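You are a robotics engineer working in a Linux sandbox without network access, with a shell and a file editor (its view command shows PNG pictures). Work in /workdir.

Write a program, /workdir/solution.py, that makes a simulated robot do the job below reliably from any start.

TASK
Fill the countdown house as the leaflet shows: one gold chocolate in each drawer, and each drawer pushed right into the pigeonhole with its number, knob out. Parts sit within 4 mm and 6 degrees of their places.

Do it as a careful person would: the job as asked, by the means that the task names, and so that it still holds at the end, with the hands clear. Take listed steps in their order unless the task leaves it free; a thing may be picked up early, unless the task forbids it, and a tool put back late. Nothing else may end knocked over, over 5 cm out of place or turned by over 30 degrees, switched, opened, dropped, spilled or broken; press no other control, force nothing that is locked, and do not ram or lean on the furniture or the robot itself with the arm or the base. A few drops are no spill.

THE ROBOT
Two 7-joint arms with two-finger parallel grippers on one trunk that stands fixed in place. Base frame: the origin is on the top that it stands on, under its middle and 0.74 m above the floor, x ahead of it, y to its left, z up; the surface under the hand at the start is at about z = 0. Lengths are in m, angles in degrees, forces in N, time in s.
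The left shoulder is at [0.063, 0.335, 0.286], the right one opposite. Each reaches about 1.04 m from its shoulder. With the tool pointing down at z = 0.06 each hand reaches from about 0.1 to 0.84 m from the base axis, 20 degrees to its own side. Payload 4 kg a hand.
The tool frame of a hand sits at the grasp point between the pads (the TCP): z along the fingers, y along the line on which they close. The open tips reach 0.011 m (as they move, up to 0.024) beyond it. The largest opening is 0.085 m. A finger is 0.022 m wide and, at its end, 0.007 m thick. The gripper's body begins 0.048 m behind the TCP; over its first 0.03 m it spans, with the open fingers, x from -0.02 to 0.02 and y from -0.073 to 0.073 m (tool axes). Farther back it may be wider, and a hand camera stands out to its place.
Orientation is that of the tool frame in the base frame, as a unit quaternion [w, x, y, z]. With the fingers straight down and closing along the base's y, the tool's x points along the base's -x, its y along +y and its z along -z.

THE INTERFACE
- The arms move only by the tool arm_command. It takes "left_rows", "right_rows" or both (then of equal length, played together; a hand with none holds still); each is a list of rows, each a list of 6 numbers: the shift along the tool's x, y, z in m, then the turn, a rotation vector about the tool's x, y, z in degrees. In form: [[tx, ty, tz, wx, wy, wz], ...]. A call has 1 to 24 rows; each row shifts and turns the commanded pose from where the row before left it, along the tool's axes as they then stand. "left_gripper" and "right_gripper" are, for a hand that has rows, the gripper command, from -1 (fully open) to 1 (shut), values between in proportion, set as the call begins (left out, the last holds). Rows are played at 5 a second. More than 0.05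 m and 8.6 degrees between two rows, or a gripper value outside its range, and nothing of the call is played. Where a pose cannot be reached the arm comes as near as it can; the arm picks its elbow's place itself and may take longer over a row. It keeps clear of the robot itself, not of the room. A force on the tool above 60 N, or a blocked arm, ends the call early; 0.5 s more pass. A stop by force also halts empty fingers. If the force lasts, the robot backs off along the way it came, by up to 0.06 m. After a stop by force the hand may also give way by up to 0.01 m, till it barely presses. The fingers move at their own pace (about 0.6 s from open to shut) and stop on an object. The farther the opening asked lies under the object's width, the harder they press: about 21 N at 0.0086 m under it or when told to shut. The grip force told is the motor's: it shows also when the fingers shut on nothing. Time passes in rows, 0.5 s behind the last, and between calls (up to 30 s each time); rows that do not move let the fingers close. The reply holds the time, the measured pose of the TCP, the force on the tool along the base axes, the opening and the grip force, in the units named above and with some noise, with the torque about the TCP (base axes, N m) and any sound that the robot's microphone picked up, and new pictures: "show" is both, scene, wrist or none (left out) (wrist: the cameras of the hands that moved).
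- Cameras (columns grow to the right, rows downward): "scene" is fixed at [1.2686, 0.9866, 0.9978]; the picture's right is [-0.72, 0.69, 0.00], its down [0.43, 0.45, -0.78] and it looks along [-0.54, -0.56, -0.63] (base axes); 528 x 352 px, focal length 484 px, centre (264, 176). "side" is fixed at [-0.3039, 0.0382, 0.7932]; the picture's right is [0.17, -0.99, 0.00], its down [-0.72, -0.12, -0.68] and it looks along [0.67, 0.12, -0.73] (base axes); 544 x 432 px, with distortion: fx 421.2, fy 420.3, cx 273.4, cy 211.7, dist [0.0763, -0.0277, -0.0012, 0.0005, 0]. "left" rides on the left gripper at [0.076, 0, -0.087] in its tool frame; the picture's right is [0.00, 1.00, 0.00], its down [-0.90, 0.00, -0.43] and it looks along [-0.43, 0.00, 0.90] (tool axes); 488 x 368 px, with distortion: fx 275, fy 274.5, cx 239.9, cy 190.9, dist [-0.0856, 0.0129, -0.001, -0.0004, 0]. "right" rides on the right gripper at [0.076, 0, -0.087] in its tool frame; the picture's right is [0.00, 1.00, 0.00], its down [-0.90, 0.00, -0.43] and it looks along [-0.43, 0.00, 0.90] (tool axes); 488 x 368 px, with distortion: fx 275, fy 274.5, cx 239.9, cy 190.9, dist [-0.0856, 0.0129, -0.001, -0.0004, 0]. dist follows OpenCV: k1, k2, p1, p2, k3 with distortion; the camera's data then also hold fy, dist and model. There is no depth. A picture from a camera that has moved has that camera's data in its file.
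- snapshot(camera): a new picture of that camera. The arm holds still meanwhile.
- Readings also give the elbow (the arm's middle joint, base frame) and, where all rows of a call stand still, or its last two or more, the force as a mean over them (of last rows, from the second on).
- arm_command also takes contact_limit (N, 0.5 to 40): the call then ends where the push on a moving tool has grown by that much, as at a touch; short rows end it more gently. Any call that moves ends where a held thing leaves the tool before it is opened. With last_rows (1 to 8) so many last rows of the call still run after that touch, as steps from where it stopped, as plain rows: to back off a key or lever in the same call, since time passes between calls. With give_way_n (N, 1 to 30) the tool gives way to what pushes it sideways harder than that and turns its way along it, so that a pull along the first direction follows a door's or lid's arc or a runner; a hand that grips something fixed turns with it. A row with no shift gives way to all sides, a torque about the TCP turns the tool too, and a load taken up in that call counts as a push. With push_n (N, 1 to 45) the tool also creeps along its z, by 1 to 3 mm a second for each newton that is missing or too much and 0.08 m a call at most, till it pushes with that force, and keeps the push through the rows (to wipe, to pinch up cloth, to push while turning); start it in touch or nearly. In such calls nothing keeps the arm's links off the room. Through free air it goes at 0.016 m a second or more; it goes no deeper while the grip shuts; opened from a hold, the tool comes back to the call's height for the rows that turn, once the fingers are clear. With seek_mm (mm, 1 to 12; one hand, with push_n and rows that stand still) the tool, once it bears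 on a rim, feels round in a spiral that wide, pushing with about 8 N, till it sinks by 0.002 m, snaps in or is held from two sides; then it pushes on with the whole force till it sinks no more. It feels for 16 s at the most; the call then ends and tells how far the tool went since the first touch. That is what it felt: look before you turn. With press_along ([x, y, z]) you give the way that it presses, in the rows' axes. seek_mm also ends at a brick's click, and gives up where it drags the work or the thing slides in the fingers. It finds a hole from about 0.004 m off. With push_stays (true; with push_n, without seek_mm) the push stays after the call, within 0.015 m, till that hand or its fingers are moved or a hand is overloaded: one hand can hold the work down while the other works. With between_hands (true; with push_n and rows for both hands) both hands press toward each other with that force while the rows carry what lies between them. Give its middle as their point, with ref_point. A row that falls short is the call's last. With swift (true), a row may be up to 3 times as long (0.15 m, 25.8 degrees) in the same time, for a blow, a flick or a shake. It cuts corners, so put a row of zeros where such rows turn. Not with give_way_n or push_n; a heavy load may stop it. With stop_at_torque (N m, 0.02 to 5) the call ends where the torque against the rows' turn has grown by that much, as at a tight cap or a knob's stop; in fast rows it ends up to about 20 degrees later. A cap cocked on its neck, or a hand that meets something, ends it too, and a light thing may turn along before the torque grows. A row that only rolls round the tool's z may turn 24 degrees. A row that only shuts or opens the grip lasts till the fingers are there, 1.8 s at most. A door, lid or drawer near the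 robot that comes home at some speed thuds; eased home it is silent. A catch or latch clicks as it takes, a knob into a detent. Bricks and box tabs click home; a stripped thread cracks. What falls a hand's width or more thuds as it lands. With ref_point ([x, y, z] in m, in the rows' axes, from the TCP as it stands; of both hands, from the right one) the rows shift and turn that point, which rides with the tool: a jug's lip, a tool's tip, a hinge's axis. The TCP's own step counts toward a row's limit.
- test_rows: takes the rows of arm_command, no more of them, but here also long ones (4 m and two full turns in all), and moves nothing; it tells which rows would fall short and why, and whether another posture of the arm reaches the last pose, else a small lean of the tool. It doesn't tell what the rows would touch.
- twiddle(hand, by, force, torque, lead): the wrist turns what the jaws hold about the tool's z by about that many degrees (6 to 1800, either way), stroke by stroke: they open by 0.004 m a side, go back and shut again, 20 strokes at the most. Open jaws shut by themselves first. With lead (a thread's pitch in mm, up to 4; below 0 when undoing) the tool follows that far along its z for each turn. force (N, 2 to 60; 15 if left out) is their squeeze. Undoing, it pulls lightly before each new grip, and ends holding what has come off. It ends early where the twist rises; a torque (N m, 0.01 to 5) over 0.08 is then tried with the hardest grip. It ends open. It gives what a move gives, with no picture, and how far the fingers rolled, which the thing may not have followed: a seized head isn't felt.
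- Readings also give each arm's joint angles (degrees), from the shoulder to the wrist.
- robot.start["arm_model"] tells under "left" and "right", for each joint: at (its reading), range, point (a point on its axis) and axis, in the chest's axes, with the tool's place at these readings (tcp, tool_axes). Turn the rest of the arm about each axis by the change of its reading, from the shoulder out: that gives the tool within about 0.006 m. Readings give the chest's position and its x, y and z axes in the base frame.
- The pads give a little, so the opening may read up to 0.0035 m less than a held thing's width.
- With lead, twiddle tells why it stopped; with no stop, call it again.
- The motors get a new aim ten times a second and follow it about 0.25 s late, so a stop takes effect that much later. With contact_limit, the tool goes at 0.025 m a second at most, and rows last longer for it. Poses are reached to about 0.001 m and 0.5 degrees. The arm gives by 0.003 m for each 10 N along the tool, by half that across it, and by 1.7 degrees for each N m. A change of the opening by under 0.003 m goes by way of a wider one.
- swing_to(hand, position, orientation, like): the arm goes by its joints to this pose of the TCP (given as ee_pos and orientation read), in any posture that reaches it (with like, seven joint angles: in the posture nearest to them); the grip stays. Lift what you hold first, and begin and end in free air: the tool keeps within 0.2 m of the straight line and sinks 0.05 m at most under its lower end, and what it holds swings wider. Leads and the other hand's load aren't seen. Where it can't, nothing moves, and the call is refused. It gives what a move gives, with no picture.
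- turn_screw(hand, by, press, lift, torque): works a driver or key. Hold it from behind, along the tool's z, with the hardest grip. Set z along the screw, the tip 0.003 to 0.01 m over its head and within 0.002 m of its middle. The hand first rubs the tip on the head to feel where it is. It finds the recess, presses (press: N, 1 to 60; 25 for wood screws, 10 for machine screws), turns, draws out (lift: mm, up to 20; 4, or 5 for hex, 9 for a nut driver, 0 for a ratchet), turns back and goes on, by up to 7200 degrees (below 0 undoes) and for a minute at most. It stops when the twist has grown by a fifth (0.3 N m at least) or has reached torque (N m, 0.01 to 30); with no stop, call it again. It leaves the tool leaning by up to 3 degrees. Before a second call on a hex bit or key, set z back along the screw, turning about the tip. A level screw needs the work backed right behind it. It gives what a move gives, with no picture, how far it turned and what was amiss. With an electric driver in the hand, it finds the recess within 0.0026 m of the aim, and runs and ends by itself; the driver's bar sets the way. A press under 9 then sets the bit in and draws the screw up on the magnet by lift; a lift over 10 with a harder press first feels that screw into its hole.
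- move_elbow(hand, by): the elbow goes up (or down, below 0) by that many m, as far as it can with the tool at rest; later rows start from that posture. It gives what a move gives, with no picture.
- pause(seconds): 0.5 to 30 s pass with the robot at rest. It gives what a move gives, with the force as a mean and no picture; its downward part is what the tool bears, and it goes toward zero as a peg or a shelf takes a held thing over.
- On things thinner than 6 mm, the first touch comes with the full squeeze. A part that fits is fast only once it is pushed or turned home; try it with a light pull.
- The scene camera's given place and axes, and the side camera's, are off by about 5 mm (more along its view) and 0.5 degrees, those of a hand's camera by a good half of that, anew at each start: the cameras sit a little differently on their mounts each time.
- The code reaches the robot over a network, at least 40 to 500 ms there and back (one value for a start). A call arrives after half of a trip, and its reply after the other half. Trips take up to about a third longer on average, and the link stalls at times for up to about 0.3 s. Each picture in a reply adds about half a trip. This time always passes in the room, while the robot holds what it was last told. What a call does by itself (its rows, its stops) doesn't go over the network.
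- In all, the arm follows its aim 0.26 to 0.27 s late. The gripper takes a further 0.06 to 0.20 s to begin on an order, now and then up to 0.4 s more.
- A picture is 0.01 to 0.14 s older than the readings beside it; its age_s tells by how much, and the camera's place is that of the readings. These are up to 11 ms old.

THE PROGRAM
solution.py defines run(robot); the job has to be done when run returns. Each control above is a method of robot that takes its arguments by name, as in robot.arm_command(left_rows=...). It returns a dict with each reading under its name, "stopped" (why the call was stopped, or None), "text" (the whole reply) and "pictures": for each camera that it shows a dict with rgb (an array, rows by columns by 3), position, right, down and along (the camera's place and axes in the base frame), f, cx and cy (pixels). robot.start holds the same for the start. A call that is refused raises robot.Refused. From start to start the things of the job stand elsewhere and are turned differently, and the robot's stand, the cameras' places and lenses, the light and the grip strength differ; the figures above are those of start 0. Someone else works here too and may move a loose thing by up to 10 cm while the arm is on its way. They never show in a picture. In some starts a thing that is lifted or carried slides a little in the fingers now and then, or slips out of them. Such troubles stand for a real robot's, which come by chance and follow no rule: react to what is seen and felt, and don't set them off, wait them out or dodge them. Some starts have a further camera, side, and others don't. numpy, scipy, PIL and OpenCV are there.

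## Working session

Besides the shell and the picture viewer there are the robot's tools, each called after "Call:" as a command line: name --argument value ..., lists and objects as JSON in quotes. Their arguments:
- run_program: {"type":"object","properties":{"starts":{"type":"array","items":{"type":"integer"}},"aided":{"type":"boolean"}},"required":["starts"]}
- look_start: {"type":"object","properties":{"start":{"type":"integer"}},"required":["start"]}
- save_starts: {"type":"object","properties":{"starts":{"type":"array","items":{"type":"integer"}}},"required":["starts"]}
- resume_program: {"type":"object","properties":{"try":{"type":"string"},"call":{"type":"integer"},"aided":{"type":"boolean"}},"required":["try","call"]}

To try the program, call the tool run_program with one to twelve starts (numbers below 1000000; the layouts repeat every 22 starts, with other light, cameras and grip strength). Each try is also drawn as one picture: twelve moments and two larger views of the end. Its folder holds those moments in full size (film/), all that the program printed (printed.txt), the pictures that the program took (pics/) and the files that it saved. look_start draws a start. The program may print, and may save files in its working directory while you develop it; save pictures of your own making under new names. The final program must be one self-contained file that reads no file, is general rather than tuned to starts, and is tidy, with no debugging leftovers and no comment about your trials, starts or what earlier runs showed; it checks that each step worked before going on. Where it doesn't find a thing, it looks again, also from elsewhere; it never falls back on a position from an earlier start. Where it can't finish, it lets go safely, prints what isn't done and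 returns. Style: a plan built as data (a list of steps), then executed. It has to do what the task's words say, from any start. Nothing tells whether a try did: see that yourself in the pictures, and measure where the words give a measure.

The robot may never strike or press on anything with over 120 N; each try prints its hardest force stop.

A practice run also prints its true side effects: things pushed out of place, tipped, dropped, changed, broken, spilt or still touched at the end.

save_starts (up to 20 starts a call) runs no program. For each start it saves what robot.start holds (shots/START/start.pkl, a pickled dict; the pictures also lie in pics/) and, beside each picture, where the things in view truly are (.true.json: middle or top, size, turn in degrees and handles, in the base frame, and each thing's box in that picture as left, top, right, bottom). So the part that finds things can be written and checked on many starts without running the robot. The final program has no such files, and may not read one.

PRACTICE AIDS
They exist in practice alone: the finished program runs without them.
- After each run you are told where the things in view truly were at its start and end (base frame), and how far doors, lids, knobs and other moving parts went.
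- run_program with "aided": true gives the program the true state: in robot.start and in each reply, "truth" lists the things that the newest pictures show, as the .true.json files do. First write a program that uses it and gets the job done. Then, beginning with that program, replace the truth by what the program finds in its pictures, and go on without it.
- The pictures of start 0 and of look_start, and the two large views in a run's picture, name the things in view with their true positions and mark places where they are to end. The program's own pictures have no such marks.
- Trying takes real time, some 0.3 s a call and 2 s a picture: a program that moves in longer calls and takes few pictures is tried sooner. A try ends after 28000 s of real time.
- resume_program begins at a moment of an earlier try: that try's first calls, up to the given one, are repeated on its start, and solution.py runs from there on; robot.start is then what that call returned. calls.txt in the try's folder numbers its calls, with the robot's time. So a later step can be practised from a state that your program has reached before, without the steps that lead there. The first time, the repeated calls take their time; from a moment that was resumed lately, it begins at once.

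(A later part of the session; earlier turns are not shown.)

```bash
cd /workdir; export OMP_NUM_THREADS=1; cat dev/ends.py; ls runs/038_start473; cat > dev/ends038.txt <<'EOF'
473 H .235 -.214 109 | red .292 -.286 .107 109; c .245 -.181 .101; orange .273 -.231 .107 109; c .284 -.287 .101; yellow .255 -.178 .107 109; c .266 -.233 .051; green .236 -.121 .107 109; c .227 -.124 .051; teal .292 -.286 .057 109; c .225 -.125 .101; blue .273 -.231 .057 109; c .265 -.233 .101; purple .255 -.177 .057 109; c .283 -.29 .051; pink .236 -.122 .057 109
474 H .228 -.126 149 | red .318 -.143 .107 149; c .314 -.15 .101; orange .269 -.114 .107 149; c .315 -.151 .051; yellow .219 -.085 .107 149; c .214 -.093 .051; green .168 -.054 .107 149; c .166 -.062 .051; teal .319 -.144 .057 149; c .264 -.122 .101; blue .269 -.113 .057 149; c .264 -.122 .051; purple .219 -.084 .057 149; c .165 -.064 .101; pink .17 -.054 .057 149
475 H .244 .042 69 | red .242 -.05 .107 69; c .235 -.045 .101; orange .263 .004 .107 69; c .255 .008 .101; yellow .284 .058 .107 69; c .276 .061 .101; green .305 .112 .107 69; c .298 .115 .101; teal .242 -.05 .057 69; c .232 -.047 .051; blue .263 .003 .057 69; c .298 .116 .051; purple .284 .058 .057 69; c .254 .005 .051; pink .305 .111 .057 69
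476 H .251 -.123 124 | red .325 -.179 .107 124; c .284 -.133 .101; orange .293 -.13 .107 124; c .221 -.038 .101; yellow .261 -.083 .107 124; c .285 -.135 .051; green .228 -.033 .107 124; c .219 -.038 .051; teal .325 -.178 .057 124; c .317 -.183 .101; blue .293 -.13 .057 124; c .253 -.088 .101; purple .26 -.082 .057 124; c .318 -.183 .051; pink .228 -.034 .057 124
477 H .212 -.129 152 | red .304 -.142 .107 152; c .299 -.15 .101; orange .252 -.115 .107 152; c .197 -.096 .101; yellow .202 -.088 .107 152; c .299 -.151 .051; green .15 -.061 .107 152; c .196 -.096 .051; teal .304 -.142 .057 152; c .248 -.123 .101; blue .253 -.116 .057 152; c .146 -.07 .101; purple .201 -.088 .057 152; c .249 -.123 .051; pink .149 -.061 .057 152
478 H .363 .082 -173 | red .446 .124 .107 -173; c .447 .116 .101; orange .389 .117 .107 -174; c .274 .095 .051; yellow .331 .11 .107 -173; c .275 .095 .101; green .274 .103 .107 -173; c .391 .108 .051; teal .447 .123 .057 -173; c .389 .11 .101; blue .388 .118 .057 -171; c .333 .102 .101; purple .331 .11 .057 -173; c .446 .115 .051; pink .274 .103 .057 -173
479 H .265 -.183 139 | red .351 -.217 .107 139; c .299 -.184 .101; orange .307 -.178 .107 139; c .256 -.147 .101; yellow .264 -.141 .107 139; c .344 -.223 .051; green .221 -.103 .107 139; c .258 -.148 .051; teal .351 -.217 .057 139; c .345 -.224 .101; blue .308 -.179 .057 139; c .214 -.11 .101; purple .264 -.14 .057 139; c .302 -.187 .051; pink .22 -.103 .057 139
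480 H .268 -.166 133 | red .349 -.208 .107 133; c .342 -.214 .101; orange .311 -.166 .107 132; c .225 -.086 .101; yellow .271 -.123 .107 133; c .303 -.172 .051; green .232 -.08 .107 133; c .263 -.128 .051; teal .35 -.209 .057 133; blue .31 -.165 .057 132; c .262 -.129 .101; purple .272 -.124 .057 133; c .345 -.215 .051; pink .232 -.08 .057 133; c .224 -.085 .051
481 H .229 -.112 121 | red .301 -.17 .107 121; c .263 -.124 .101; orange .271 -.121 .107 121; c .202 -.026 .101; yellow .241 -.071 .107 121; c .262 -.125 .051; green .211 -.021 .107 121; c .204 -.025 .051; teal .3 -.17 .057 121; c .292 -.176 .101; blue .27 -.12 .057 121; c .233 -.076 .101; purple .24 -.07 .057 121; c .293 -.175 .051; pink .21 -.021 .057 121
482 H .253 -.126 148 | red .343 -.146 .107 148; c .338 -.155 .101; orange .295 -.116 .107 148; c .239 -.09 .101; yellow .245 -.084 .107 148; c .191 -.059 .101; green .197 -.053 .107 148; c .239 -.092 .051; teal .344 -.147 .057 148; c .288 -.123 .101; blue .294 -.115 .057 148; c .191 -.061 .051; purple .245 -.084 .057 148; c .34 -.154 .051; pink .196 -.053 .057 148
483 H .228 -.151 142 | red .316 -.179 .107 142; c .265 -.151 .101; orange .271 -.145 .107 142; c .174 -.081 .101; yellow .225 -.108 .107 143; c .265 -.152 .051; green .179 -.074 .107 142; c .174 -.081 .051; teal .316 -.18 .057 142; c .31 -.186 .101; blue .27 -.144 .057 142; c .218 -.115 .101; purple .225 -.109 .057 142; c .31 -.186 .051; pink .179 -.073 .057 142
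EOF
cat dev/ends038.txt >> dev/ends.txt; python dev/ends.py | tail -11
```

```text
import sys,numpy as np
exec(open('/workdir/dev/core.py').read())
for line in open('/workdir/dev/ends.txt'):
    head,rest=line.split('|');n,_,x,y,yaw=head.split();H=on_table(float(x),float(y),float(yaw))
    items=[i.split() for i in rest.split(';')]
    ch=[np.array(i[1:4],float) for i in items if i[0]=='c']
    out=[];dm=am=cm=rm=0;miss=[]
    for i in items:
        if i[0]=='c':continue
        hole=H@pigeonhole(i[0]);p=np.array(i[1:4],float)
        o=apply(inverse(hole),p)*1000-(0,19.5,21.5);dm=max(dm,np.linalg.norm(o));am=max(am,abs(wrap(float(i[4])-float(yaw))))
        cs=[apply(inverse(hole@CHOCOLATE_PLACE),c)*1000 for c in ch];cs=[c for c in cs if np.abs(c[:2]).max()<25 and 0<c[2]<30]
        if len(cs)!=1: miss.append(i[0]);continue
        c=cs[0];cm=max(cm,np.hypot(*c[:2]));rm=max(rm,np.hypot(*(c[:2]-o[:2])))
        if max(np.hypot(*c[:2]),np.hypot(*(c[:2]-o[:2])))>3: out.append('%s d(%.1f,%.1f) c(%.1f,%.1f)'%(i[0],*o[:2],*c[:2]))
    print(n,'drawer max %.1f mm %.0f deg | choc vs house %.1f, vs drawer %.1f | unlisted'%(dm,am,cm,rm),miss,out)
calls.txt
film
film.png
pics
printed.txt
solution.py
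473 drawer max 1.6 mm 0 deg | choc vs house 2.5, vs drawer 2.7 | unlisted ['purple'] []
474 drawer max 1.6 mm 0 deg | choc vs house 2.0, vs drawer 2.8 | unlisted ['yellow'] []
475 drawer max 1.5 mm 0 deg | choc vs house 2.7, vs drawer 2.3 | unlisted ['purple'] []
476 drawer max 1.6 mm 0 deg | choc vs house 2.3, vs drawer 2.5 | unlisted ['purple'] []
477 drawer max 1.2 mm 0 deg | choc vs house 1.4, vs drawer 1.3 | unlisted ['pink'] []
478 drawer max 1.8 mm 2 deg | choc vs house 2.6, vs drawer 2.3 | unlisted ['purple'] []
479 drawer max 1.5 mm 0 deg | choc vs house 2.7, vs drawer 2.2 | unlisted ['pink'] []
480 drawer max 1.5 mm 1 deg | choc vs house 2.5, vs drawer 3.2 | unlisted ['orange'] ['purple d(-1.0,-0.6) c(2.2,-0.3)']
481 drawer max 1.4 mm 0 deg | choc vs house 1.5, vs drawer 1.9 | unlisted ['purple'] []
482 drawer max 1.6 mm 0 deg | choc vs house 2.2, vs drawer 2.3 | unlisted ['blue'] []
483 drawer max 1.3 mm 1 deg | choc vs house 1.4, vs drawer 1.5 | unlisted ['purple'] []
```

View /workdir/runs/038_start478/film.png

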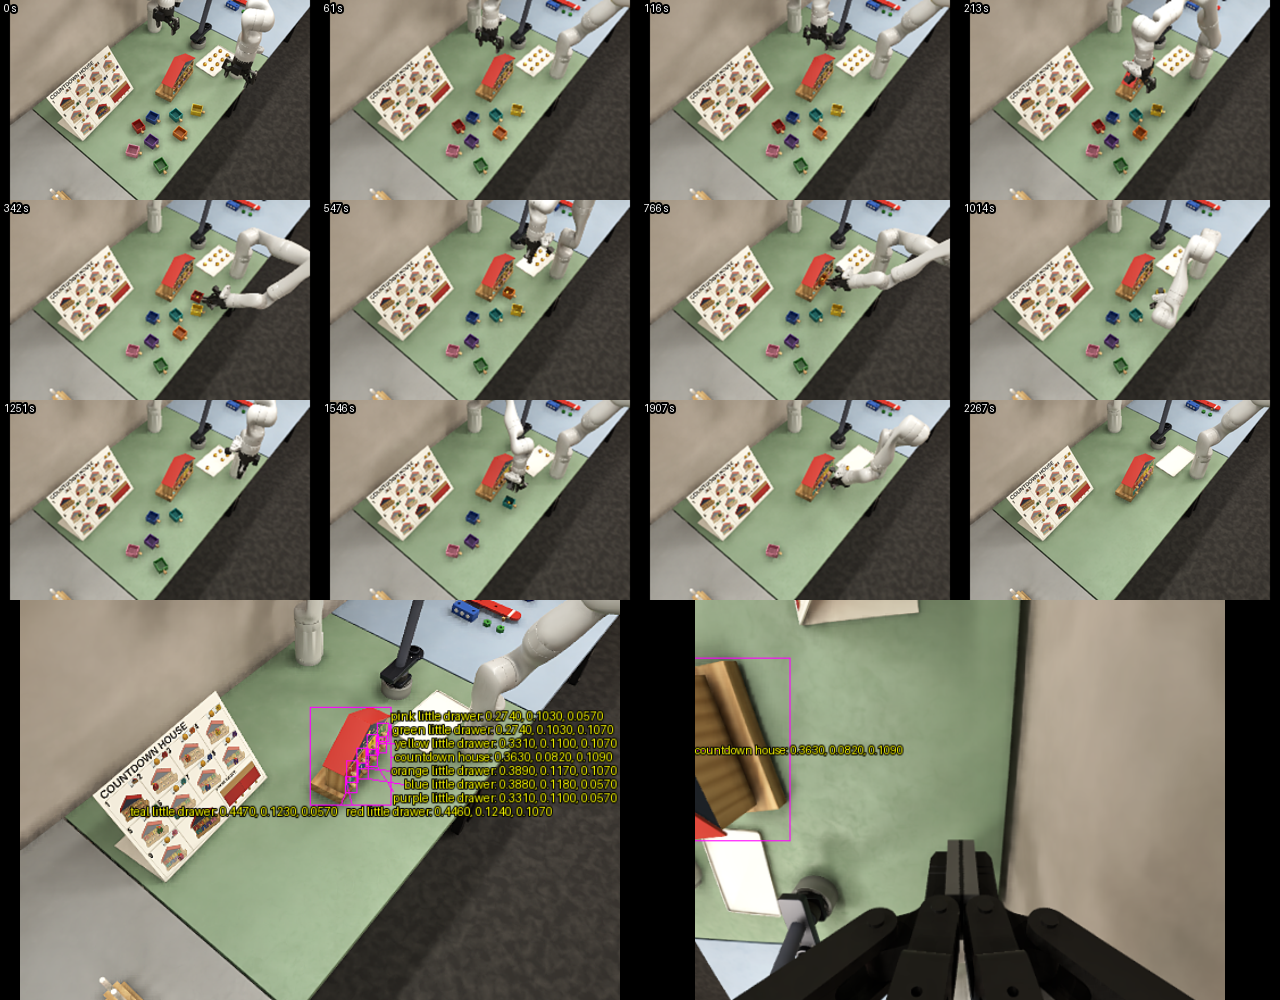

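Call:
run_program --starts '[462,463,464,465,466,467,468,469,470,471,472]'

```text
start 462: the program ran to its end; ended at 1318 s after 537 calls; force stops 0; side effects: none; picture: runs/039_start462/film.png
truly, at the start (base frame, m): countdown house middle [0.389, 0.072, 0.109], turned -180.0 degrees; red little drawer middle [0.726, 0.199, 0.021], turned -177.0 degrees; gold chocolate middle [0.165, 0.187, 0.015], turned 169.0 degrees; orange little drawer middle [0.635, 0.337, 0.021], turned 175.0 degrees; gold chocolate middle [0.112, 0.197, 0.015], turned -151.0 degrees; yellow little drawer middle [0.448, 0.273, 0.021], turned 168.0 degrees; gold chocolate middle [0.059, 0.207, 0.015], turned -111.0 degrees; green little drawer middle [0.835, 0.338, 0.021], turned -145.0 degrees; gold chocolate middle [0.006, 0.217, 0.015], turned -71.0 degrees; teal little drawer middle [0.533, 0.32, 0.021], turned 180.0 degrees; gold chocolate middle [0.155, 0.132, 0.015], turned -31.0 degrees; blue little drawer middle [0.645, 0.202, 0.021], turned 167.0 degrees; gold chocolate middle [0.102, 0.142, 0.015], turned 9.0 degrees; purple little drawer middle [0.72, 0.341, 0.021], turned -174.0 degrees; gold chocolate middle [0.049, 0.152, 0.015], turned 49.0 degrees; pink little drawer middle [0.869, 0.182, 0.021], turned 166.0 degrees
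truly, at the end (base frame, m): countdown house middle [0.389, 0.072, 0.109], turned -180.0 degrees; red little drawer middle [0.476, 0.104, 0.107], turned -180.0 degrees; gold chocolate middle [0.475, 0.095, 0.101], turned 171.0 degrees; orange little drawer middle [0.419, 0.104, 0.107], turned 180.0 degrees; gold chocolate middle [0.419, 0.095, 0.101], turned -152.0 degrees; yellow little drawer middle [0.36, 0.103, 0.107], turned -180.0 degrees; gold chocolate middle [0.474, 0.094, 0.051], turned -113.0 degrees; green little drawer middle [0.301, 0.104, 0.107], turned -180.0 degrees; gold chocolate middle [0.3, 0.094, 0.051], turned -114.0 degrees; teal little drawer middle [0.476, 0.104, 0.057], turned 178.0 degrees; gold chocolate middle [0.3, 0.094, 0.101], turned -29.0 degrees; blue little drawer middle [0.418, 0.103, 0.057], turned 180.0 degrees; gold chocolate middle [0.359, 0.095, 0.101], turned 22.0 degrees; purple little drawer middle [0.359, 0.104, 0.057], turned 180.0 degrees; gold chocolate middle [0.419, 0.095, 0.051], turned 47.0 degrees; pink little drawer middle [0.302, 0.103, 0.057], turned 180.0 degrees
Setback in the step to slide the green drawer into its pigeonhole: the chocolate has slid in the green drawer
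Setback in the step to put a chocolate into the teal drawer: the grip on chocolate 2 failed
Setback in the step to have the chocolate upright in the middle of the teal drawer: the chocolate in the teal drawer hasn't followed the fingers

start 463: the program ran to its end; ended at 1299 s after 458 calls; force stops 0; side effects: none; picture: runs/039_start463/film.png
truly, at the start (base frame, m): countdown house middle [0.224, -0.126, 0.109], turned 128.0 degrees; red little drawer middle [0.569, -0.312, 0.021], turned 138.0 degrees; gold chocolate middle [0.316, 0.136, 0.015], turned 125.0 degrees; orange little drawer middle [0.616, -0.12, 0.021], turned 132.0 degrees; gold chocolate middle [0.285, 0.18, 0.015], turned 165.0 degrees; yellow little drawer middle [0.454, -0.072, 0.021], turned 137.0 degrees; gold chocolate middle [0.253, 0.224, 0.015], turned -155.0 degrees; green little drawer middle [0.778, -0.282, 0.021], turned 131.0 degrees; gold chocolate middle [0.222, 0.268, 0.015], turned -115.0 degrees; teal little drawer middle [0.483, -0.17, 0.021], turned 134.0 degrees; gold chocolate middle [0.27, 0.103, 0.015], turned -75.0 degrees; blue little drawer middle [0.534, -0.241, 0.021], turned 127.0 degrees; gold chocolate middle [0.239, 0.147, 0.015], turned -35.0 degrees; purple little drawer middle [0.684, -0.18, 0.021], turned 127.0 degrees; gold chocolate middle [0.208, 0.191, 0.015], turned 5.0 degrees; pink little drawer middle [0.697, -0.393, 0.021], turned 114.0 degrees
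truly, at the end (base frame, m): countdown house middle [0.224, -0.126, 0.109], turned 128.0 degrees; red little drawer middle [0.302, -0.176, 0.107], turned 128.0 degrees; gold chocolate middle [0.259, -0.135, 0.101], turned 121.0 degrees; orange little drawer middle [0.266, -0.13, 0.107], turned 128.0 degrees; gold chocolate middle [0.188, -0.043, 0.101], turned 167.0 degrees; yellow little drawer middle [0.231, -0.084, 0.107], turned 128.0 degrees; gold chocolate middle [0.295, -0.182, 0.051], turned -161.0 degrees; green little drawer middle [0.195, -0.038, 0.107], turned 128.0 degrees; gold chocolate middle [0.223, -0.09, 0.051], turned -114.0 degrees; teal little drawer middle [0.302, -0.176, 0.057], turned 128.0 degrees; gold chocolate middle [0.294, -0.182, 0.101], turned -77.0 degrees; blue little drawer middle [0.267, -0.13, 0.057], turned 128.0 degrees; gold chocolate middle [0.223, -0.09, 0.101], turned -69.0 degrees; purple little drawer middle [0.23, -0.083, 0.057], turned 128.0 degrees; gold chocolate middle [0.26, -0.138, 0.051], turned 9.0 degrees; pink little drawer middle [0.195, -0.038, 0.057], turned 128.0 degrees
Setback in the step to put a chocolate into the orange drawer: chocolate 5 has been lost from sight

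start 464: the program ran to its end; ended at 1187 s after 474 calls; force stops 0; side effects: none; picture: runs/039_start464/film.png
truly, at the start (base frame, m): countdown house middle [0.249, -0.138, 0.109], turned 126.0 degrees; red little drawer middle [0.548, -0.41, 0.021], turned 149.0 degrees; gold chocolate middle [0.315, 0.142, 0.015], turned 126.0 degrees; orange little drawer middle [0.615, -0.117, 0.021], turned 140.0 degrees; gold chocolate middle [0.284, 0.186, 0.015], turned 166.0 degrees; yellow little drawer middle [0.401, -0.056, 0.021], turned 104.0 degrees; gold chocolate middle [0.252, 0.23, 0.015], turned -154.0 degrees; green little drawer middle [0.735, -0.288, 0.021], turned 150.0 degrees; gold chocolate middle [0.22, 0.273, 0.015], turned -114.0 degrees; teal little drawer middle [0.512, -0.011, 0.021], turned 156.0 degrees; gold chocolate middle [0.27, 0.109, 0.015], turned -74.0 degrees; blue little drawer middle [0.518, -0.293, 0.021], turned 154.0 degrees; gold chocolate middle [0.238, 0.153, 0.015], turned -34.0 degrees; purple little drawer middle [0.648, -0.244, 0.021], turned 97.0 degrees; gold chocolate middle [0.207, 0.197, 0.015], turned 6.0 degrees; pink little drawer middle [0.622, -0.47, 0.021], turned 161.0 degrees
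truly, at the end (base frame, m): countdown house middle [0.249, -0.138, 0.109], turned 126.0 degrees; red little drawer middle [0.326, -0.19, 0.107], turned 126.0 degrees; gold chocolate middle [0.318, -0.195, 0.101], turned 131.0 degrees; orange little drawer middle [0.291, -0.143, 0.107], turned 126.0 degrees; gold chocolate middle [0.217, -0.055, 0.101], turned 168.0 degrees; yellow little drawer middle [0.257, -0.096, 0.107], turned 126.0 degrees; gold chocolate middle [0.282, -0.147, 0.051], turned -117.0 degrees; green little drawer middle [0.223, -0.05, 0.107], turned 126.0 degrees; gold chocolate middle [0.216, -0.054, 0.051], turned -116.0 degrees; teal little drawer middle [0.325, -0.19, 0.057], turned 126.0 degrees; blue little drawer middle [0.291, -0.142, 0.057], turned 126.0 degrees; gold chocolate middle [0.25, -0.101, 0.101], turned -10.0 degrees; purple little drawer middle [0.257, -0.096, 0.057], turned 126.0 degrees; gold chocolate middle [0.318, -0.196, 0.051], turned 43.0 degrees; pink little drawer middle [0.223, -0.049, 0.057], turned 126.0 degrees; countdown leaflet middle [0.29, -0.551, 0.133], turned 116.0 degrees

start 465: the program ran to its end; ended at 1192 s after 467 calls; force stops 0; side effects: none; picture: runs/039_start465/film.png
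truly, at the start (base frame, m): countdown house middle [0.247, -0.14, 0.109], turned 149.0 degrees; red little drawer middle [0.541, -0.333, 0.021], turned 136.0 degrees; gold chocolate middle [0.347, 0.071, 0.015], turned 137.0 degrees; orange little drawer middle [0.62, -0.117, 0.021], turned 125.0 degrees; gold chocolate middle [0.307, 0.108, 0.015], turned 177.0 degrees; yellow little drawer middle [0.421, -0.064, 0.021], turned 150.0 degrees; gold chocolate middle [0.268, 0.145, 0.015], turned -143.0 degrees; green little drawer middle [0.724, -0.421, 0.021], turned 125.0 degrees; gold chocolate middle [0.229, 0.181, 0.015], turned -103.0 degrees; teal little drawer middle [0.511, 0.001, 0.021], turned 141.0 degrees; gold chocolate middle [0.309, 0.03, 0.015], turned -63.0 degrees; blue little drawer middle [0.539, -0.079, 0.021], turned 125.0 degrees; gold chocolate middle [0.269, 0.067, 0.015], turned -23.0 degrees; purple little drawer middle [0.669, -0.194, 0.021], turned 113.0 degrees; gold chocolate middle [0.23, 0.104, 0.015], turned 17.0 degrees; pink little drawer middle [0.645, -0.351, 0.021], turned 147.0 degrees
truly, at the end (base frame, m): countdown house middle [0.247, -0.14, 0.109], turned 149.0 degrees; red little drawer middle [0.338, -0.159, 0.107], turned 149.0 degrees; gold chocolate middle [0.233, -0.108, 0.101], turned 139.0 degrees; orange little drawer middle [0.288, -0.129, 0.107], turned 149.0 degrees; gold chocolate middle [0.333, -0.167, 0.051], turned 140.0 degrees; yellow little drawer middle [0.239, -0.099, 0.107], turned 149.0 degrees; green little drawer middle [0.189, -0.069, 0.107], turned 149.0 degrees; gold chocolate middle [0.282, -0.135, 0.101], turned -103.0 degrees; teal little drawer middle [0.338, -0.159, 0.057],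 turned 149.0 degrees; gold chocolate middle [0.332, -0.167, 0.101], turned -53.0 degrees; blue little drawer middle [0.287, -0.128, 0.057], turned 149.0 degrees; purple little drawer middle [0.237, -0.098, 0.057], turned 149.0 degrees; gold chocolate middle [0.232, -0.105, 0.051], turned 15.0 degrees; pink little drawer middle [0.189, -0.069, 0.057], turned 149.0 degrees; gold chocolate middle [0.184, -0.076, 0.101], turned 57.0 degrees; countdown leaflet middle [0.436, -0.504, 0.133], turned 123.0 degrees
Setback in the step to have the teal drawer at hand: teal is no longer where it was

start 466: the program ran to its end; ended at 1191 s after 440 calls; force stops 0; side effects: none; picture: runs/039_start466/film.png
truly, at the start (base frame, m): countdown house middle [0.268, -0.162, 0.109], turned 147.0 degrees; red little drawer middle [0.451, -0.302, 0.021], turned 133.0 degrees; gold chocolate middle [0.404, 0.065, 0.015], turned 135.0 degrees; orange little drawer middle [0.597, -0.139, 0.021], turned 132.0 degrees; gold chocolate middle [0.366, 0.104, 0.015], turned 175.0 degrees; yellow little drawer middle [0.415, -0.074, 0.021], turned 146.0 degrees; gold chocolate middle [0.328, 0.142, 0.015], turned -145.0 degrees; green little drawer middle [0.758, -0.303, 0.021], turned 154.0 degrees; gold chocolate middle [0.29, 0.181, 0.015], turned -105.0 degrees; teal little drawer middle [0.521, -0.029, 0.021], turned 141.0 degrees; gold chocolate middle [0.364, 0.026, 0.015], turned -65.0 degrees; blue little drawer middle [0.56, -0.269, 0.021], turned 125.0 degrees; gold chocolate middle [0.326, 0.065, 0.015], turned -25.0 degrees; purple little drawer middle [0.71, -0.211, 0.021], turned 140.0 degrees; gold chocolate middle [0.288, 0.103, 0.015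], turned 15.0 degrees; pink little drawer middle [0.576, -0.438, 0.021], turned 161.0 degrees
truly, at the end (base frame, m): countdown house middle [0.268, -0.162, 0.109], turned 147.0 degrees; red little drawer middle [0.357, -0.183, 0.107], turned 147.0 degrees; gold chocolate middle [0.303, -0.159, 0.101], turned 150.0 degrees; orange little drawer middle [0.309, -0.152, 0.107], turned 147.0 degrees; gold chocolate middle [0.352, -0.191, 0.051], turned 173.0 degrees; yellow little drawer middle [0.261, -0.12, 0.107], turned 147.0 degrees; gold chocolate middle [0.254, -0.126, 0.051], turned -146.0 degrees; green little drawer middle [0.212, -0.088, 0.107], turned 147.0 degrees; gold chocolate middle [0.207, -0.097, 0.051], turned -105.0 degrees; teal little drawer middle [0.358, -0.184, 0.057], turned 147.0 degrees; gold chocolate middle [0.35, -0.192, 0.101], turned -39.0 degrees; blue little drawer middle [0.309, -0.152, 0.057], turned 146.0 degrees; gold chocolate middle [0.254, -0.128, 0.101], turned -20.0 degrees; purple little drawer middle [0.261, -0.12, 0.057], turned 146.0 degrees; gold chocolate middle [0.303, -0.161, 0.051], turned 14.0 degrees; pink little drawer middle [0.212, -0.088, 0.057], turned 147.0 degrees

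start 467: the program ran to its end; ended at 1364 s after 508 calls; force stops 0; side effects: none; picture: runs/039_start467/film.png
truly, at the start (base frame, m): countdown house middle [0.222, -0.132, 0.109], turned 153.0 degrees; red little drawer middle [0.508, -0.397, 0.021], turned 160.0 degrees; gold chocolate middle [0.376, 0.104, 0.015], turned 141.0 degrees; orange little drawer middle [0.641, -0.131, 0.021], turned 128.0 degrees; gold chocolate middle [0.334, 0.139, 0.015], turned -179.0 degrees; yellow little drawer middle [0.436, -0.199, 0.021], turned 161.0 degrees; gold chocolate middle [0.292, 0.173, 0.015], turned -139.0 degrees; green little drawer middle [0.751, -0.269, 0.021], turned 128.0 degrees; gold chocolate middle [0.25, 0.207, 0.015], turned -99.0 degrees; teal little drawer middle [0.507, -0.007, 0.021], turned 146.0 degrees; gold chocolate middle [0.34, 0.061, 0.015], turned -59.0 degrees; blue little drawer middle [0.546, -0.211, 0.021], turned 138.0 degrees; gold chocolate middle [0.299, 0.095, 0.015], turned -19.0 degrees; purple little drawer middle [0.597, -0.313, 0.021], turned 117.0 degrees; gold chocolate middle [0.257, 0.129, 0.015], turned 21.0 degrees; pink little drawer middle [0.655, -0.421, 0.021], turned 112.0 degrees
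truly, at the end (base frame, m): countdown house middle [0.222, -0.132, 0.109], turned 153.0 degrees; red little drawer middle [0.314, -0.144, 0.107], turned 153.0 degrees; gold chocolate middle [0.258, -0.124, 0.101], turned 143.0 degrees; orange little drawer middle [0.263, -0.118, 0.107], turned 153.0 degrees; gold chocolate middle [0.155, -0.073, 0.101], turned -178.0 degrees; yellow little drawer middle [0.211, -0.091, 0.107], turned 153.0 degrees; gold chocolate middle [0.257, -0.125, 0.051], turned -139.0 degrees; green little drawer middle [0.159, -0.065, 0.107], turned 153.0 degrees; gold chocolate middle [0.207, -0.099, 0.051], turned -99.0 degrees; teal little drawer middle [0.314, -0.144, 0.057], turned 153.0 degrees; gold chocolate middle [0.308, -0.152, 0.101], turned -58.0 degrees; blue little drawer middle [0.262, -0.117, 0.057], turned 153.0 degrees; gold chocolate middle [0.206, -0.1, 0.101], turned 17.0 degrees; purple little drawer middle [0.21, -0.091, 0.057], turned 153.0 degrees; gold chocolate middle [0.311, -0.15, 0.051], turned 55.0 degrees; pink little drawer middle [0.159, -0.065, 0.057], turned 153.0 degrees
Setback in the step to have the green drawer at hand: green is no longer where it was
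Setback in the step to put a chocolate into the purple drawer: the right arm finds no way to swing

start 468: the program ran to its end; ended at 1370 s after 551 calls; force stops 0; side effects: none; picture: runs/039_start468/film.png
truly, at the start (base frame, m): countdown house middle [0.242, -0.154, 0.109], turned 140.0 degrees; red little drawer middle [0.453, -0.306, 0.021], turned 176.0 degrees; gold chocolate middle [0.294, 0.161, 0.015], turned 147.0 degrees; orange little drawer middle [0.591, -0.146, 0.021], turned 129.0 degrees; gold chocolate middle [0.249, 0.19, 0.015], turned -173.0 degrees; yellow little drawer middle [0.434, -0.17, 0.021], turned 143.0 degrees; gold chocolate middle [0.204, 0.22, 0.015], turned -133.0 degrees; green little drawer middle [0.745, -0.26, 0.021], turned 115.0 degrees; gold chocolate middle [0.159, 0.25, 0.015], turned -93.0 degrees; teal little drawer middle [0.517, -0.035, 0.021], turned 107.0 degrees; gold chocolate middle [0.263, 0.114, 0.015], turned -53.0 degrees; blue little drawer middle [0.554, -0.255, 0.021], turned 137.0 degrees; gold chocolate middle [0.218, 0.143, 0.015], turned -13.0 degrees; purple little drawer middle [0.686, -0.201, 0.021], turned 130.0 degrees; gold chocolate middle [0.173, 0.173, 0.015], turned 27.0 degrees; pink little drawer middle [0.597, -0.47, 0.021], turned 126.0 degrees
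truly, at the end (base frame, m): countdown house middle [0.242, -0.154, 0.109], turned 140.0 degrees; red little drawer middle [0.327, -0.186, 0.107], turned 140.0 degrees; gold chocolate middle [0.278, -0.156, 0.101], turned 147.0 degrees; orange little drawer middle [0.283, -0.149, 0.107], turned 140.0 degrees; gold chocolate middle [0.189, -0.08, 0.101], turned -175.0 degrees; yellow little drawer middle [0.24, -0.112, 0.107], turned 140.0 degrees; gold chocolate middle [0.277, -0.155, 0.051], turned -135.0 degrees; green little drawer middle [0.196, -0.074, 0.107], turned 140.0 degrees; gold chocolate middle [0.189, -0.08, 0.051], turned -92.0 degrees; teal little drawer middle [0.328, -0.186, 0.057], turned 140.0 degrees; gold chocolate middle [0.319, -0.193, 0.101], turned -17.0 degrees; blue little drawer middle [0.283, -0.149, 0.057], turned 140.0 degrees; gold chocolate middle [0.234, -0.119, 0.101], turned -51.0 degrees; purple little drawer middle [0.239, -0.111, 0.057], turned 139.0 degrees; gold chocolate middle [0.32, -0.192, 0.051], turned 20.0 degrees; pink little drawer middle [0.196, -0.074, 0.057], turned 140.0 degrees
Setback in the step to have the chocolate upright in the middle of the teal drawer: the chocolate in the teal drawer hasn't followed the fingers
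Setback in the step to have the purple drawer at hand: stopped in row 20 (right hand): the held thing left the tool
Setback in the step to have the chocolate upright in the middle of the pink drawer: the chocolate in the pink drawer hasn't followed the fingers

start 469: the program ran to its end; ended at 1555 s after 617 calls; force stops 0; side effects: none; picture: runs/039_start469/film.png
truly, at the start (base frame, m): countdown house middle [0.258, -0.152, 0.109], turned 121.0 degrees; red little drawer middle [0.43, -0.283, 0.021], turned 154.0 degrees; gold chocolate middle [0.308, 0.148, 0.015], turned 138.0 degrees; orange little drawer middle [0.62, -0.142, 0.021], turned 117.0 degrees; gold chocolate middle [0.268, 0.184, 0.015], turned 178.0 degrees; yellow little drawer middle [0.44, -0.124, 0.021], turned 131.0 degrees; gold chocolate middle [0.228, 0.22, 0.015], turned -142.0 degrees; green little drawer middle [0.732, -0.403, 0.021], turned 113.0 degrees; gold chocolate middle [0.187, 0.256, 0.015], turned -102.0 degrees; teal little drawer middle [0.525, -0.029, 0.021], turned 139.0 degrees; gold chocolate middle [0.271, 0.107, 0.015], turned -62.0 degrees; blue little drawer middle [0.555, -0.262, 0.021], turned 126.0 degrees; gold chocolate middle [0.231, 0.143, 0.015], turned -22.0 degrees; purple little drawer middle [0.718, -0.233, 0.021], turned 132.0 degrees; gold chocolate middle [0.191, 0.179, 0.015], turned 18.0 degrees; pink little drawer middle [0.607, -0.359, 0.021], turned 125.0 degrees
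truly, at the end (base frame, m): countdown house middle [0.258, -0.152, 0.109], turned 121.0 degrees; red little drawer middle [0.329, -0.209, 0.107], turned 121.0 degrees; gold chocolate middle [0.29, -0.166, 0.101], turned 135.0 degrees; orange little drawer middle [0.299, -0.16, 0.107], turned 121.0 degrees; gold chocolate middle [0.23, -0.067, 0.101], turned -176.0 degrees; yellow little drawer middle [0.269, -0.111, 0.107], turned 121.0 degrees; gold chocolate middle [0.292, -0.165, 0.051], turned -140.0 degrees; green little drawer middle [0.239, -0.062, 0.107], turned 121.0 degrees; gold chocolate middle [0.231, -0.065, 0.051], turned -107.0 degrees; teal little drawer middle [0.33, -0.209, 0.057], turned 121.0 degrees; gold chocolate middle [0.323, -0.214, 0.101], turned -90.0 degrees; blue little drawer middle [0.299, -0.161, 0.057], turned 121.0 degrees; gold chocolate middle [0.26, -0.115, 0.101], turned -31.0 degrees; purple little drawer middle [0.269, -0.112, 0.057], turned 121.0 degrees; gold chocolate middle [0.323, -0.215, 0.051], turned -49.0 degrees; pink little drawer middle [0.238, -0.061, 0.057], turned 121.0 degrees
Setback in the step to slide the red drawer into its pigeonhole: the chocolate has slid in the red drawer
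Setback in the step to slide the green drawer into its pigeonhole: stopped in row 18 (left hand): the held thing left the tool
Setback in the step to have the chocolate upright in the middle of the green drawer: the chocolate in the green drawer hasn't followed the fingers
Setback in the step to have the chocolate upright in the middle of the pink drawer: the chocolate in the pink drawer hasn't followed the fingers

start 470: the program ran to its end; ended at 1402 s after 499 calls; force stops 0; side effects: none; picture: runs/039_start470/film.png
truly, at the start (base frame, m): countdown house middle [0.25, -0.147, 0.109], turned 144.0 degrees; red little drawer middle [0.596, -0.301, 0.021], turned 169.0 degrees; gold chocolate middle [0.301, 0.081, 0.015], turned 124.0 degrees; orange little drawer middle [0.636, -0.14, 0.021], turned 141.0 degrees; gold chocolate middle [0.271, 0.126, 0.015], turned 164.0 degrees; yellow little drawer middle [0.479, -0.04, 0.021], turned 124.0 degrees; gold chocolate middle [0.241, 0.171, 0.015], turned -156.0 degrees; green little drawer middle [0.728, -0.261, 0.021], turned 130.0 degrees; gold chocolate middle [0.211, 0.216, 0.015], turned -116.0 degrees; teal little drawer middle [0.412, -0.115, 0.021], turned 143.0 degrees; gold chocolate middle [0.254, 0.05, 0.015], turned -76.0 degrees; blue little drawer middle [0.484, -0.227, 0.021], turned 130.0 degrees; gold chocolate middle [0.225, 0.095, 0.015], turned -36.0 degrees; purple little drawer middle [0.672, -0.207, 0.021], turned 137.0 degrees; gold chocolate middle [0.195, 0.14, 0.015], turned 4.0 degrees; pink little drawer middle [0.685, -0.411, 0.021], turned 103.0 degrees
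truly, at the end (base frame, m): countdown house middle [0.25, -0.147, 0.109], turned 144.0 degrees; red little drawer middle [0.339, -0.173, 0.107], turned 144.0 degrees; gold chocolate middle [0.332, -0.179, 0.101], turned 156.0 degrees; orange little drawer middle [0.292, -0.138, 0.107], turned 144.0 degrees; gold chocolate middle [0.239, -0.111, 0.101], turned 129.0 degrees; yellow little drawer middle [0.245, -0.105, 0.107], turned 144.0 degrees; gold chocolate middle [0.333, -0.18, 0.051], turned -154.0 degrees; green little drawer middle [0.198, -0.071, 0.107], turned 144.0 degrees; gold chocolate middle [0.239, -0.112, 0.051], turned -116.0 degrees; teal little drawer middle [0.339, -0.173, 0.057], turned 144.0 degrees; gold chocolate middle [0.286, -0.146, 0.101], turned -77.0 degrees; blue little drawer middle [0.291, -0.138, 0.057], turned 144.0 degrees; gold chocolate middle [0.193, -0.078, 0.101], turned -36.0 degrees; purple little drawer middle [0.244, -0.104, 0.057], turned 144.0 degrees; gold chocolate middle [0.284, -0.144, 0.051], turned 39.0 degrees; pink little drawer middle [0.198, -0.071, 0.057], turned 144.0 degrees
Setback in the step to have the chocolate upright in the middle of the red drawer: no hand can reach into the red drawer

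start 471: the program ran to its end; ended at 1289 s after 453 calls; force stops 0; side effects: none; picture: runs/039_start471/film.png
truly, at the start (base frame, m): countdown house middle [0.227, -0.138, 0.109], turned 138.0 degrees; red little drawer middle [0.547, -0.359, 0.021], turned 141.0 degrees; gold chocolate middle [0.354, 0.08, 0.015], turned 142.0 degrees; orange little drawer middle [0.6, -0.143, 0.021], turned 149.0 degrees; gold chocolate middle [0.311, 0.113, 0.015], turned -178.0 degrees; yellow little drawer middle [0.435, -0.15, 0.021], turned 149.0 degrees; gold chocolate middle [0.269, 0.146, 0.015], turned -138.0 degrees; green little drawer middle [0.74, -0.244, 0.021], turned 134.0 degrees; gold chocolate middle [0.226, 0.18, 0.015], turned -98.0 degrees; teal little drawer middle [0.399, -0.041, 0.021], turned 128.0 degrees; gold chocolate middle [0.319, 0.036, 0.015], turned -58.0 degrees; blue little drawer middle [0.453, -0.26, 0.021], turned 125.0 degrees; gold chocolate middle [0.277, 0.069, 0.015], turned -18.0 degrees; purple little drawer middle [0.62, -0.233, 0.021], turned 134.0 degrees; gold chocolate middle [0.234, 0.102, 0.015], turned 22.0 degrees; pink little drawer middle [0.686, -0.412, 0.021], turned 132.0 degrees
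truly, at the end (base frame, m): countdown house middle [0.227, -0.138, 0.109], turned 138.0 degrees; red little drawer middle [0.312, -0.172, 0.107], turned 138.0 degrees; gold chocolate middle [0.177, -0.062, 0.051], turned 145.0 degrees; orange little drawer middle [0.27, -0.134, 0.107], turned 138.0 degrees; gold chocolate middle [0.262, -0.14, 0.101], turned 172.0 degrees; yellow little drawer middle [0.226, -0.095, 0.107], turned 138.0 degrees; gold chocolate middle [0.18, -0.064, 0.101], turned -139.0 degrees; green little drawer middle [0.184, -0.057, 0.107], turned 138.0 degrees; gold chocolate middle [0.219, -0.101, 0.051], turned -99.0 degrees; teal little drawer middle [0.313, -0.173, 0.057], turned 138.0 degrees; gold chocolate middle [0.306, -0.179, 0.101], turned -125.0 degrees; blue little drawer middle [0.269, -0.133, 0.057], turned 138.0 degrees; gold chocolate middle [0.219, -0.1, 0.101], turned -31.0 degrees; purple little drawer middle [0.227, -0.096, 0.057], turned 138.0 degrees; gold chocolate middle [0.306, -0.179, 0.051], turned 36.0 degrees; pink little drawer middle [0.183, -0.056, 0.057], turned 138.0 degrees
Setback in the step to have the green drawer at hand: green is no longer where it was

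start 472: the program ran to its end; ended at 1765 s after 652 calls; force stops 0; side effects: none; picture: runs/039_start472/film.png
truly, at the start (base frame, m): countdown house middle [0.211, -0.152, 0.109], turned 157.0 degrees; red little drawer middle [0.588, -0.297, 0.021], turned 115.0 degrees; gold chocolate middle [0.357, 0.036, 0.015], turned 119.0 degrees; orange little drawer middle [0.619, -0.121, 0.021], turned 138.0 degrees; gold chocolate middle [0.331, 0.083, 0.015], turned 159.0 degrees; yellow little drawer middle [0.438, -0.329, 0.021], turned 110.0 degrees; gold chocolate middle [0.305, 0.131, 0.015], turned -161.0 degrees; green little drawer middle [0.76, -0.277, 0.021], turned 131.0 degrees; gold chocolate middle [0.279, 0.178, 0.015], turned -121.0 degrees; teal little drawer middle [0.507, -0.103, 0.021], turned 155.0 degrees; gold chocolate middle [0.308, 0.009, 0.015], turned -81.0 degrees; blue little drawer middle [0.517, -0.244, 0.021], turned 118.0 degrees; gold chocolate middle [0.282, 0.056, 0.015], turned -41.0 degrees; purple little drawer middle [0.66, -0.185, 0.021], turned 135.0 degrees; gold chocolate middle [0.256, 0.104, 0.015], turned -1.0 degrees; pink little drawer middle [0.573, -0.435, 0.021], turned 166.0 degrees
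truly, at the end (base frame, m): countdown house middle [0.211, -0.152, 0.109], turned 157.0 degrees; red little drawer middle [0.302, -0.157, 0.107], turned 157.0 degrees; orange little drawer middle [0.25, -0.135, 0.107], turned 157.0 degrees; yellow little drawer middle [0.196, -0.112, 0.107], turned 157.0 degrees; green little drawer middle [0.143, -0.089, 0.107], turned 157.0 degrees; teal little drawer middle [0.303, -0.158, 0.057], turned 157.0 degrees; blue little drawer middle [0.25, -0.134, 0.057], turned 157.0 degrees; gold chocolate middle [0.14, -0.098, 0.051], turned -40.0 degrees; purple little drawer middle [0.197, -0.112, 0.057], turned 157.0 degrees; countdown leaflet middle [0.373, -0.571, 0.133], turned 126.0 degrees
Setback in the step to put a chocolate into the orange drawer: the grip on chocolate 7 failed
Setback in the step to have the yellow drawer at hand: stopped in row 11 (right hand): the held thing left the tool
Setback in the step to slide the blue drawer into its pigeonhole: the chocolate has slid in the blue drawer
Setback in the step to slide the blue drawer into its pigeonhole: the chocolate has slid in the blue drawer
Setback in the step to push the pink drawer right in: the house is no longer where it was
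```

```bash
cd /workdir; cmp solution.py dev/clean_038.py && echo same; grep -n "^class Contents" -A48 src/p3_vision.py; grep -n "^def find_held" -A22 src/p3_vision.py; cat dev/mont.py; head -c 900 $(ls runs/038_start473/pics/*.json | tail -1)
```

```text
same
455:class Contents:
456-    """What a picture shows in a drawer: a chocolate glints, and its outline tells its place."""
457-
458-    def __init__(self, view, drawer, hiders=NOTHING):
459-        window = view.clear.copy()
460-        for height in (35, 41):
461-            mouth = view.project(grid((-20.5, 20.5), (4.5, 52.5), (height,), drawer))[[0, 1, 3, 2]]
462-            window *= cv2.fillConvexPoly(np.zeros_like(window), mouth.round().astype(np.int32), 1)
463-
464-        def shown(points):
465-            return view.read(window, view.project(points)) * ~hiders.hide(points, view.eye).reshape(
466-                points.shape[:-1])
467-
468-        middle = drawer @ CHOCOLATE_PLACE
469-        moves = grid(np.arange(-10, 10.1), np.arange(-13, 13.1), (0,)) @ drawer[:3, :3].T
470-        domes = apply(middle, UP * 0.018) + moves
471-        self.share = shown(domes).mean()
472-        shade = np.log(view.image[..., 1] + 25)
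473-        size = 2 * int(0.006 * view.scale(drawer[:3, 3])) + 1
474-        glints = cv2.morphologyEx(shade, cv2.MORPH_TOPHAT, np.ones((size, size))) * window
475-        self.glint = glints.max()
476-        spot = view.at_height(cv2.minMaxLoc(glints)[3], domes[0, 2])
477-        moves = moves[np.argsort(np.linalg.norm(domes - spot, axis=1))[:200]]
478-        points, ways = CHOCOLATE.edges(apply(inverse(middle), view.eye))
479-        points = apply(middle, points)
480-        normals = view.normals(points, ways @ drawer[:3, :3].T)[1]
481-        seen = shown(points + moves[:, None])
482-        strengths = view.edge_strengths(view.project(points + moves[:, None]), normals, 0.7)
483-        scores = (strengths * seen).sum(axis=1) / (seen.sum(axis=1) + 4)
484-        self.outline = scores.max()
485-        self.pose = inverse(drawer) @ shift(*moves[scores >= 0.95 * scores.max()].mean(axis=0)) @ middle
486-        slant = tilt_of(unit(view.eye - middle[:3, 3]))
487-        self.doubt = (1 + (slant / 15) ** 2) / view.scale(middle[:3, 3]) / max(self.share, 0.1) ** 2
488-        self.full = self.share > 0.6 and self.glint > 0.7 and self.outline > 0.26
489-        self.empty = self.share > 0.9 and self.glint < 0.5
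490-
491-
492-def find_chocolates(view, hiders=NOTHING):
493-    """Poses of the loose chocolates in sight, on the tray or on the table."""
494-    poses = []
495-    for place in view.discs("gold", 0.014, 0.008, 0.015):
496-        around = view.project(grid((-20, 0, 20), (-20, 0, 20), (0,)) + place * (1, 1, 0))
497-        white, table = (view.read(view.paint(name), around).sum() for name in ("white", "table"))
498-        if white + table >= 3 and not hiders.hide(place, view.eye)[0]:
499-            find = find_chocolate(view, np.r_[place[:2], TRAY_FLOOR * (white >= table)], hiders)
500-            if find.holds(0.6, 0.7):
501-                poses.append(find.pose)
502-    return poses
503-
409:def find_held(view, shape, pose, tool):
410-    """A thing in the fingers, which may have slid and turned a little between the pads."""
411-    pads = tool @ shift(z=0.015) @ turn(x=90)
412-    freedom, angles = (4, 4, 2, 3, 3, 6), range(-12, 13, 3)
413-    if shape is CHOCOLATE:
414-        freedom, angles = (2.5, 2.5, 1, 0, 0, 0), (0,)
415-    rough = sorted((best_move(view, shape, pads @ turn(z=angle) @ inverse(pads) @ pose, 0.0015, 4,
416-                              plane=pads, paint=0) for angle in angles), key=lambda tried: -tried[0])
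417-    finds = [Find(view, shape, refine([view], shape, pose, NOTHING, freedom, pads, guess))
418-             for guess in [pose] + [guess for _, guess in rough[:4]]]
419-    return max(finds, key=lambda find: find.support - np.dot(apart(find.pose, pose), (8, 0.004)))
420-
421-
422-def find_chocolate(view, place, hiders):
423-    """The chocolate over a place: upright, unless a close picture fits it far better lying."""
424-    pose = best_move(view, CHOCOLATE, shift(*place), 0.0015, 4, hiders)[1]
425-    finds = [Find(view, CHOCOLATE, refine([view], CHOCOLATE, pose, hiders, (20, 20, 0, 0, 0, 0)), hiders)]
426-    if finds[0].support < 0.88 and finds[0].share > 0.9 and view.scale(place) > 1100:
427-        finds += [search(view, CHOCOLATE, all_round(place, CHOCOLATE.middle, 20, raised(rest, place[2])),
428-                         0.0015, 3, 20, hiders, 3) for rest in TIPPED_CHOCOLATE[1:3]]
429-    return max(finds, key=lambda find: find.support + 0.1 * (find is finds[0]))
430-
431-
import sys,cv2,numpy as np
def mont(ims,cols,scale=1):
    h=max(i.shape[0] for i in ims);w=max(i.shape[1] for i in ims)
    rows=(len(ims)+cols-1)//cols
    M=np.zeros((rows*h,cols*w,3),np.uint8)
    for k,i in enumerate(ims):
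        M[k//cols*h:k//cols*h+i.shape[0],k%cols*w:k%cols*w+i.shape[1]]=i
    if scale!=1: M=cv2.resize(M,None,fx=scale,fy=scale,interpolation=cv2.INTER_CUBIC if scale>1 else cv2.INTER_AREA)
    return M
if __name__=='__main__':
    out,cols,sc=sys.argv[1],int(sys.argv[2]),float(sys.argv[3])
    cv2.imwrite(out,mont([cv2.imread(f) for f in sys.argv[4:]],cols,sc))
{"position": [0.415, -0.068, 0.3192], "right": [-0.6972, 0.7169, 0.0002], "down": [0.6543, 0.6363, -0.4086], "along": [-0.2931, -0.2847, -0.9128], "f": 275.0, "cx": 239.9, "cy": 190.9, "fy": 274.5, "dist": [-0.0856, 0.0129, -0.001, -0.0004, 0], "model": "radial", "age_s": 0.053}
```

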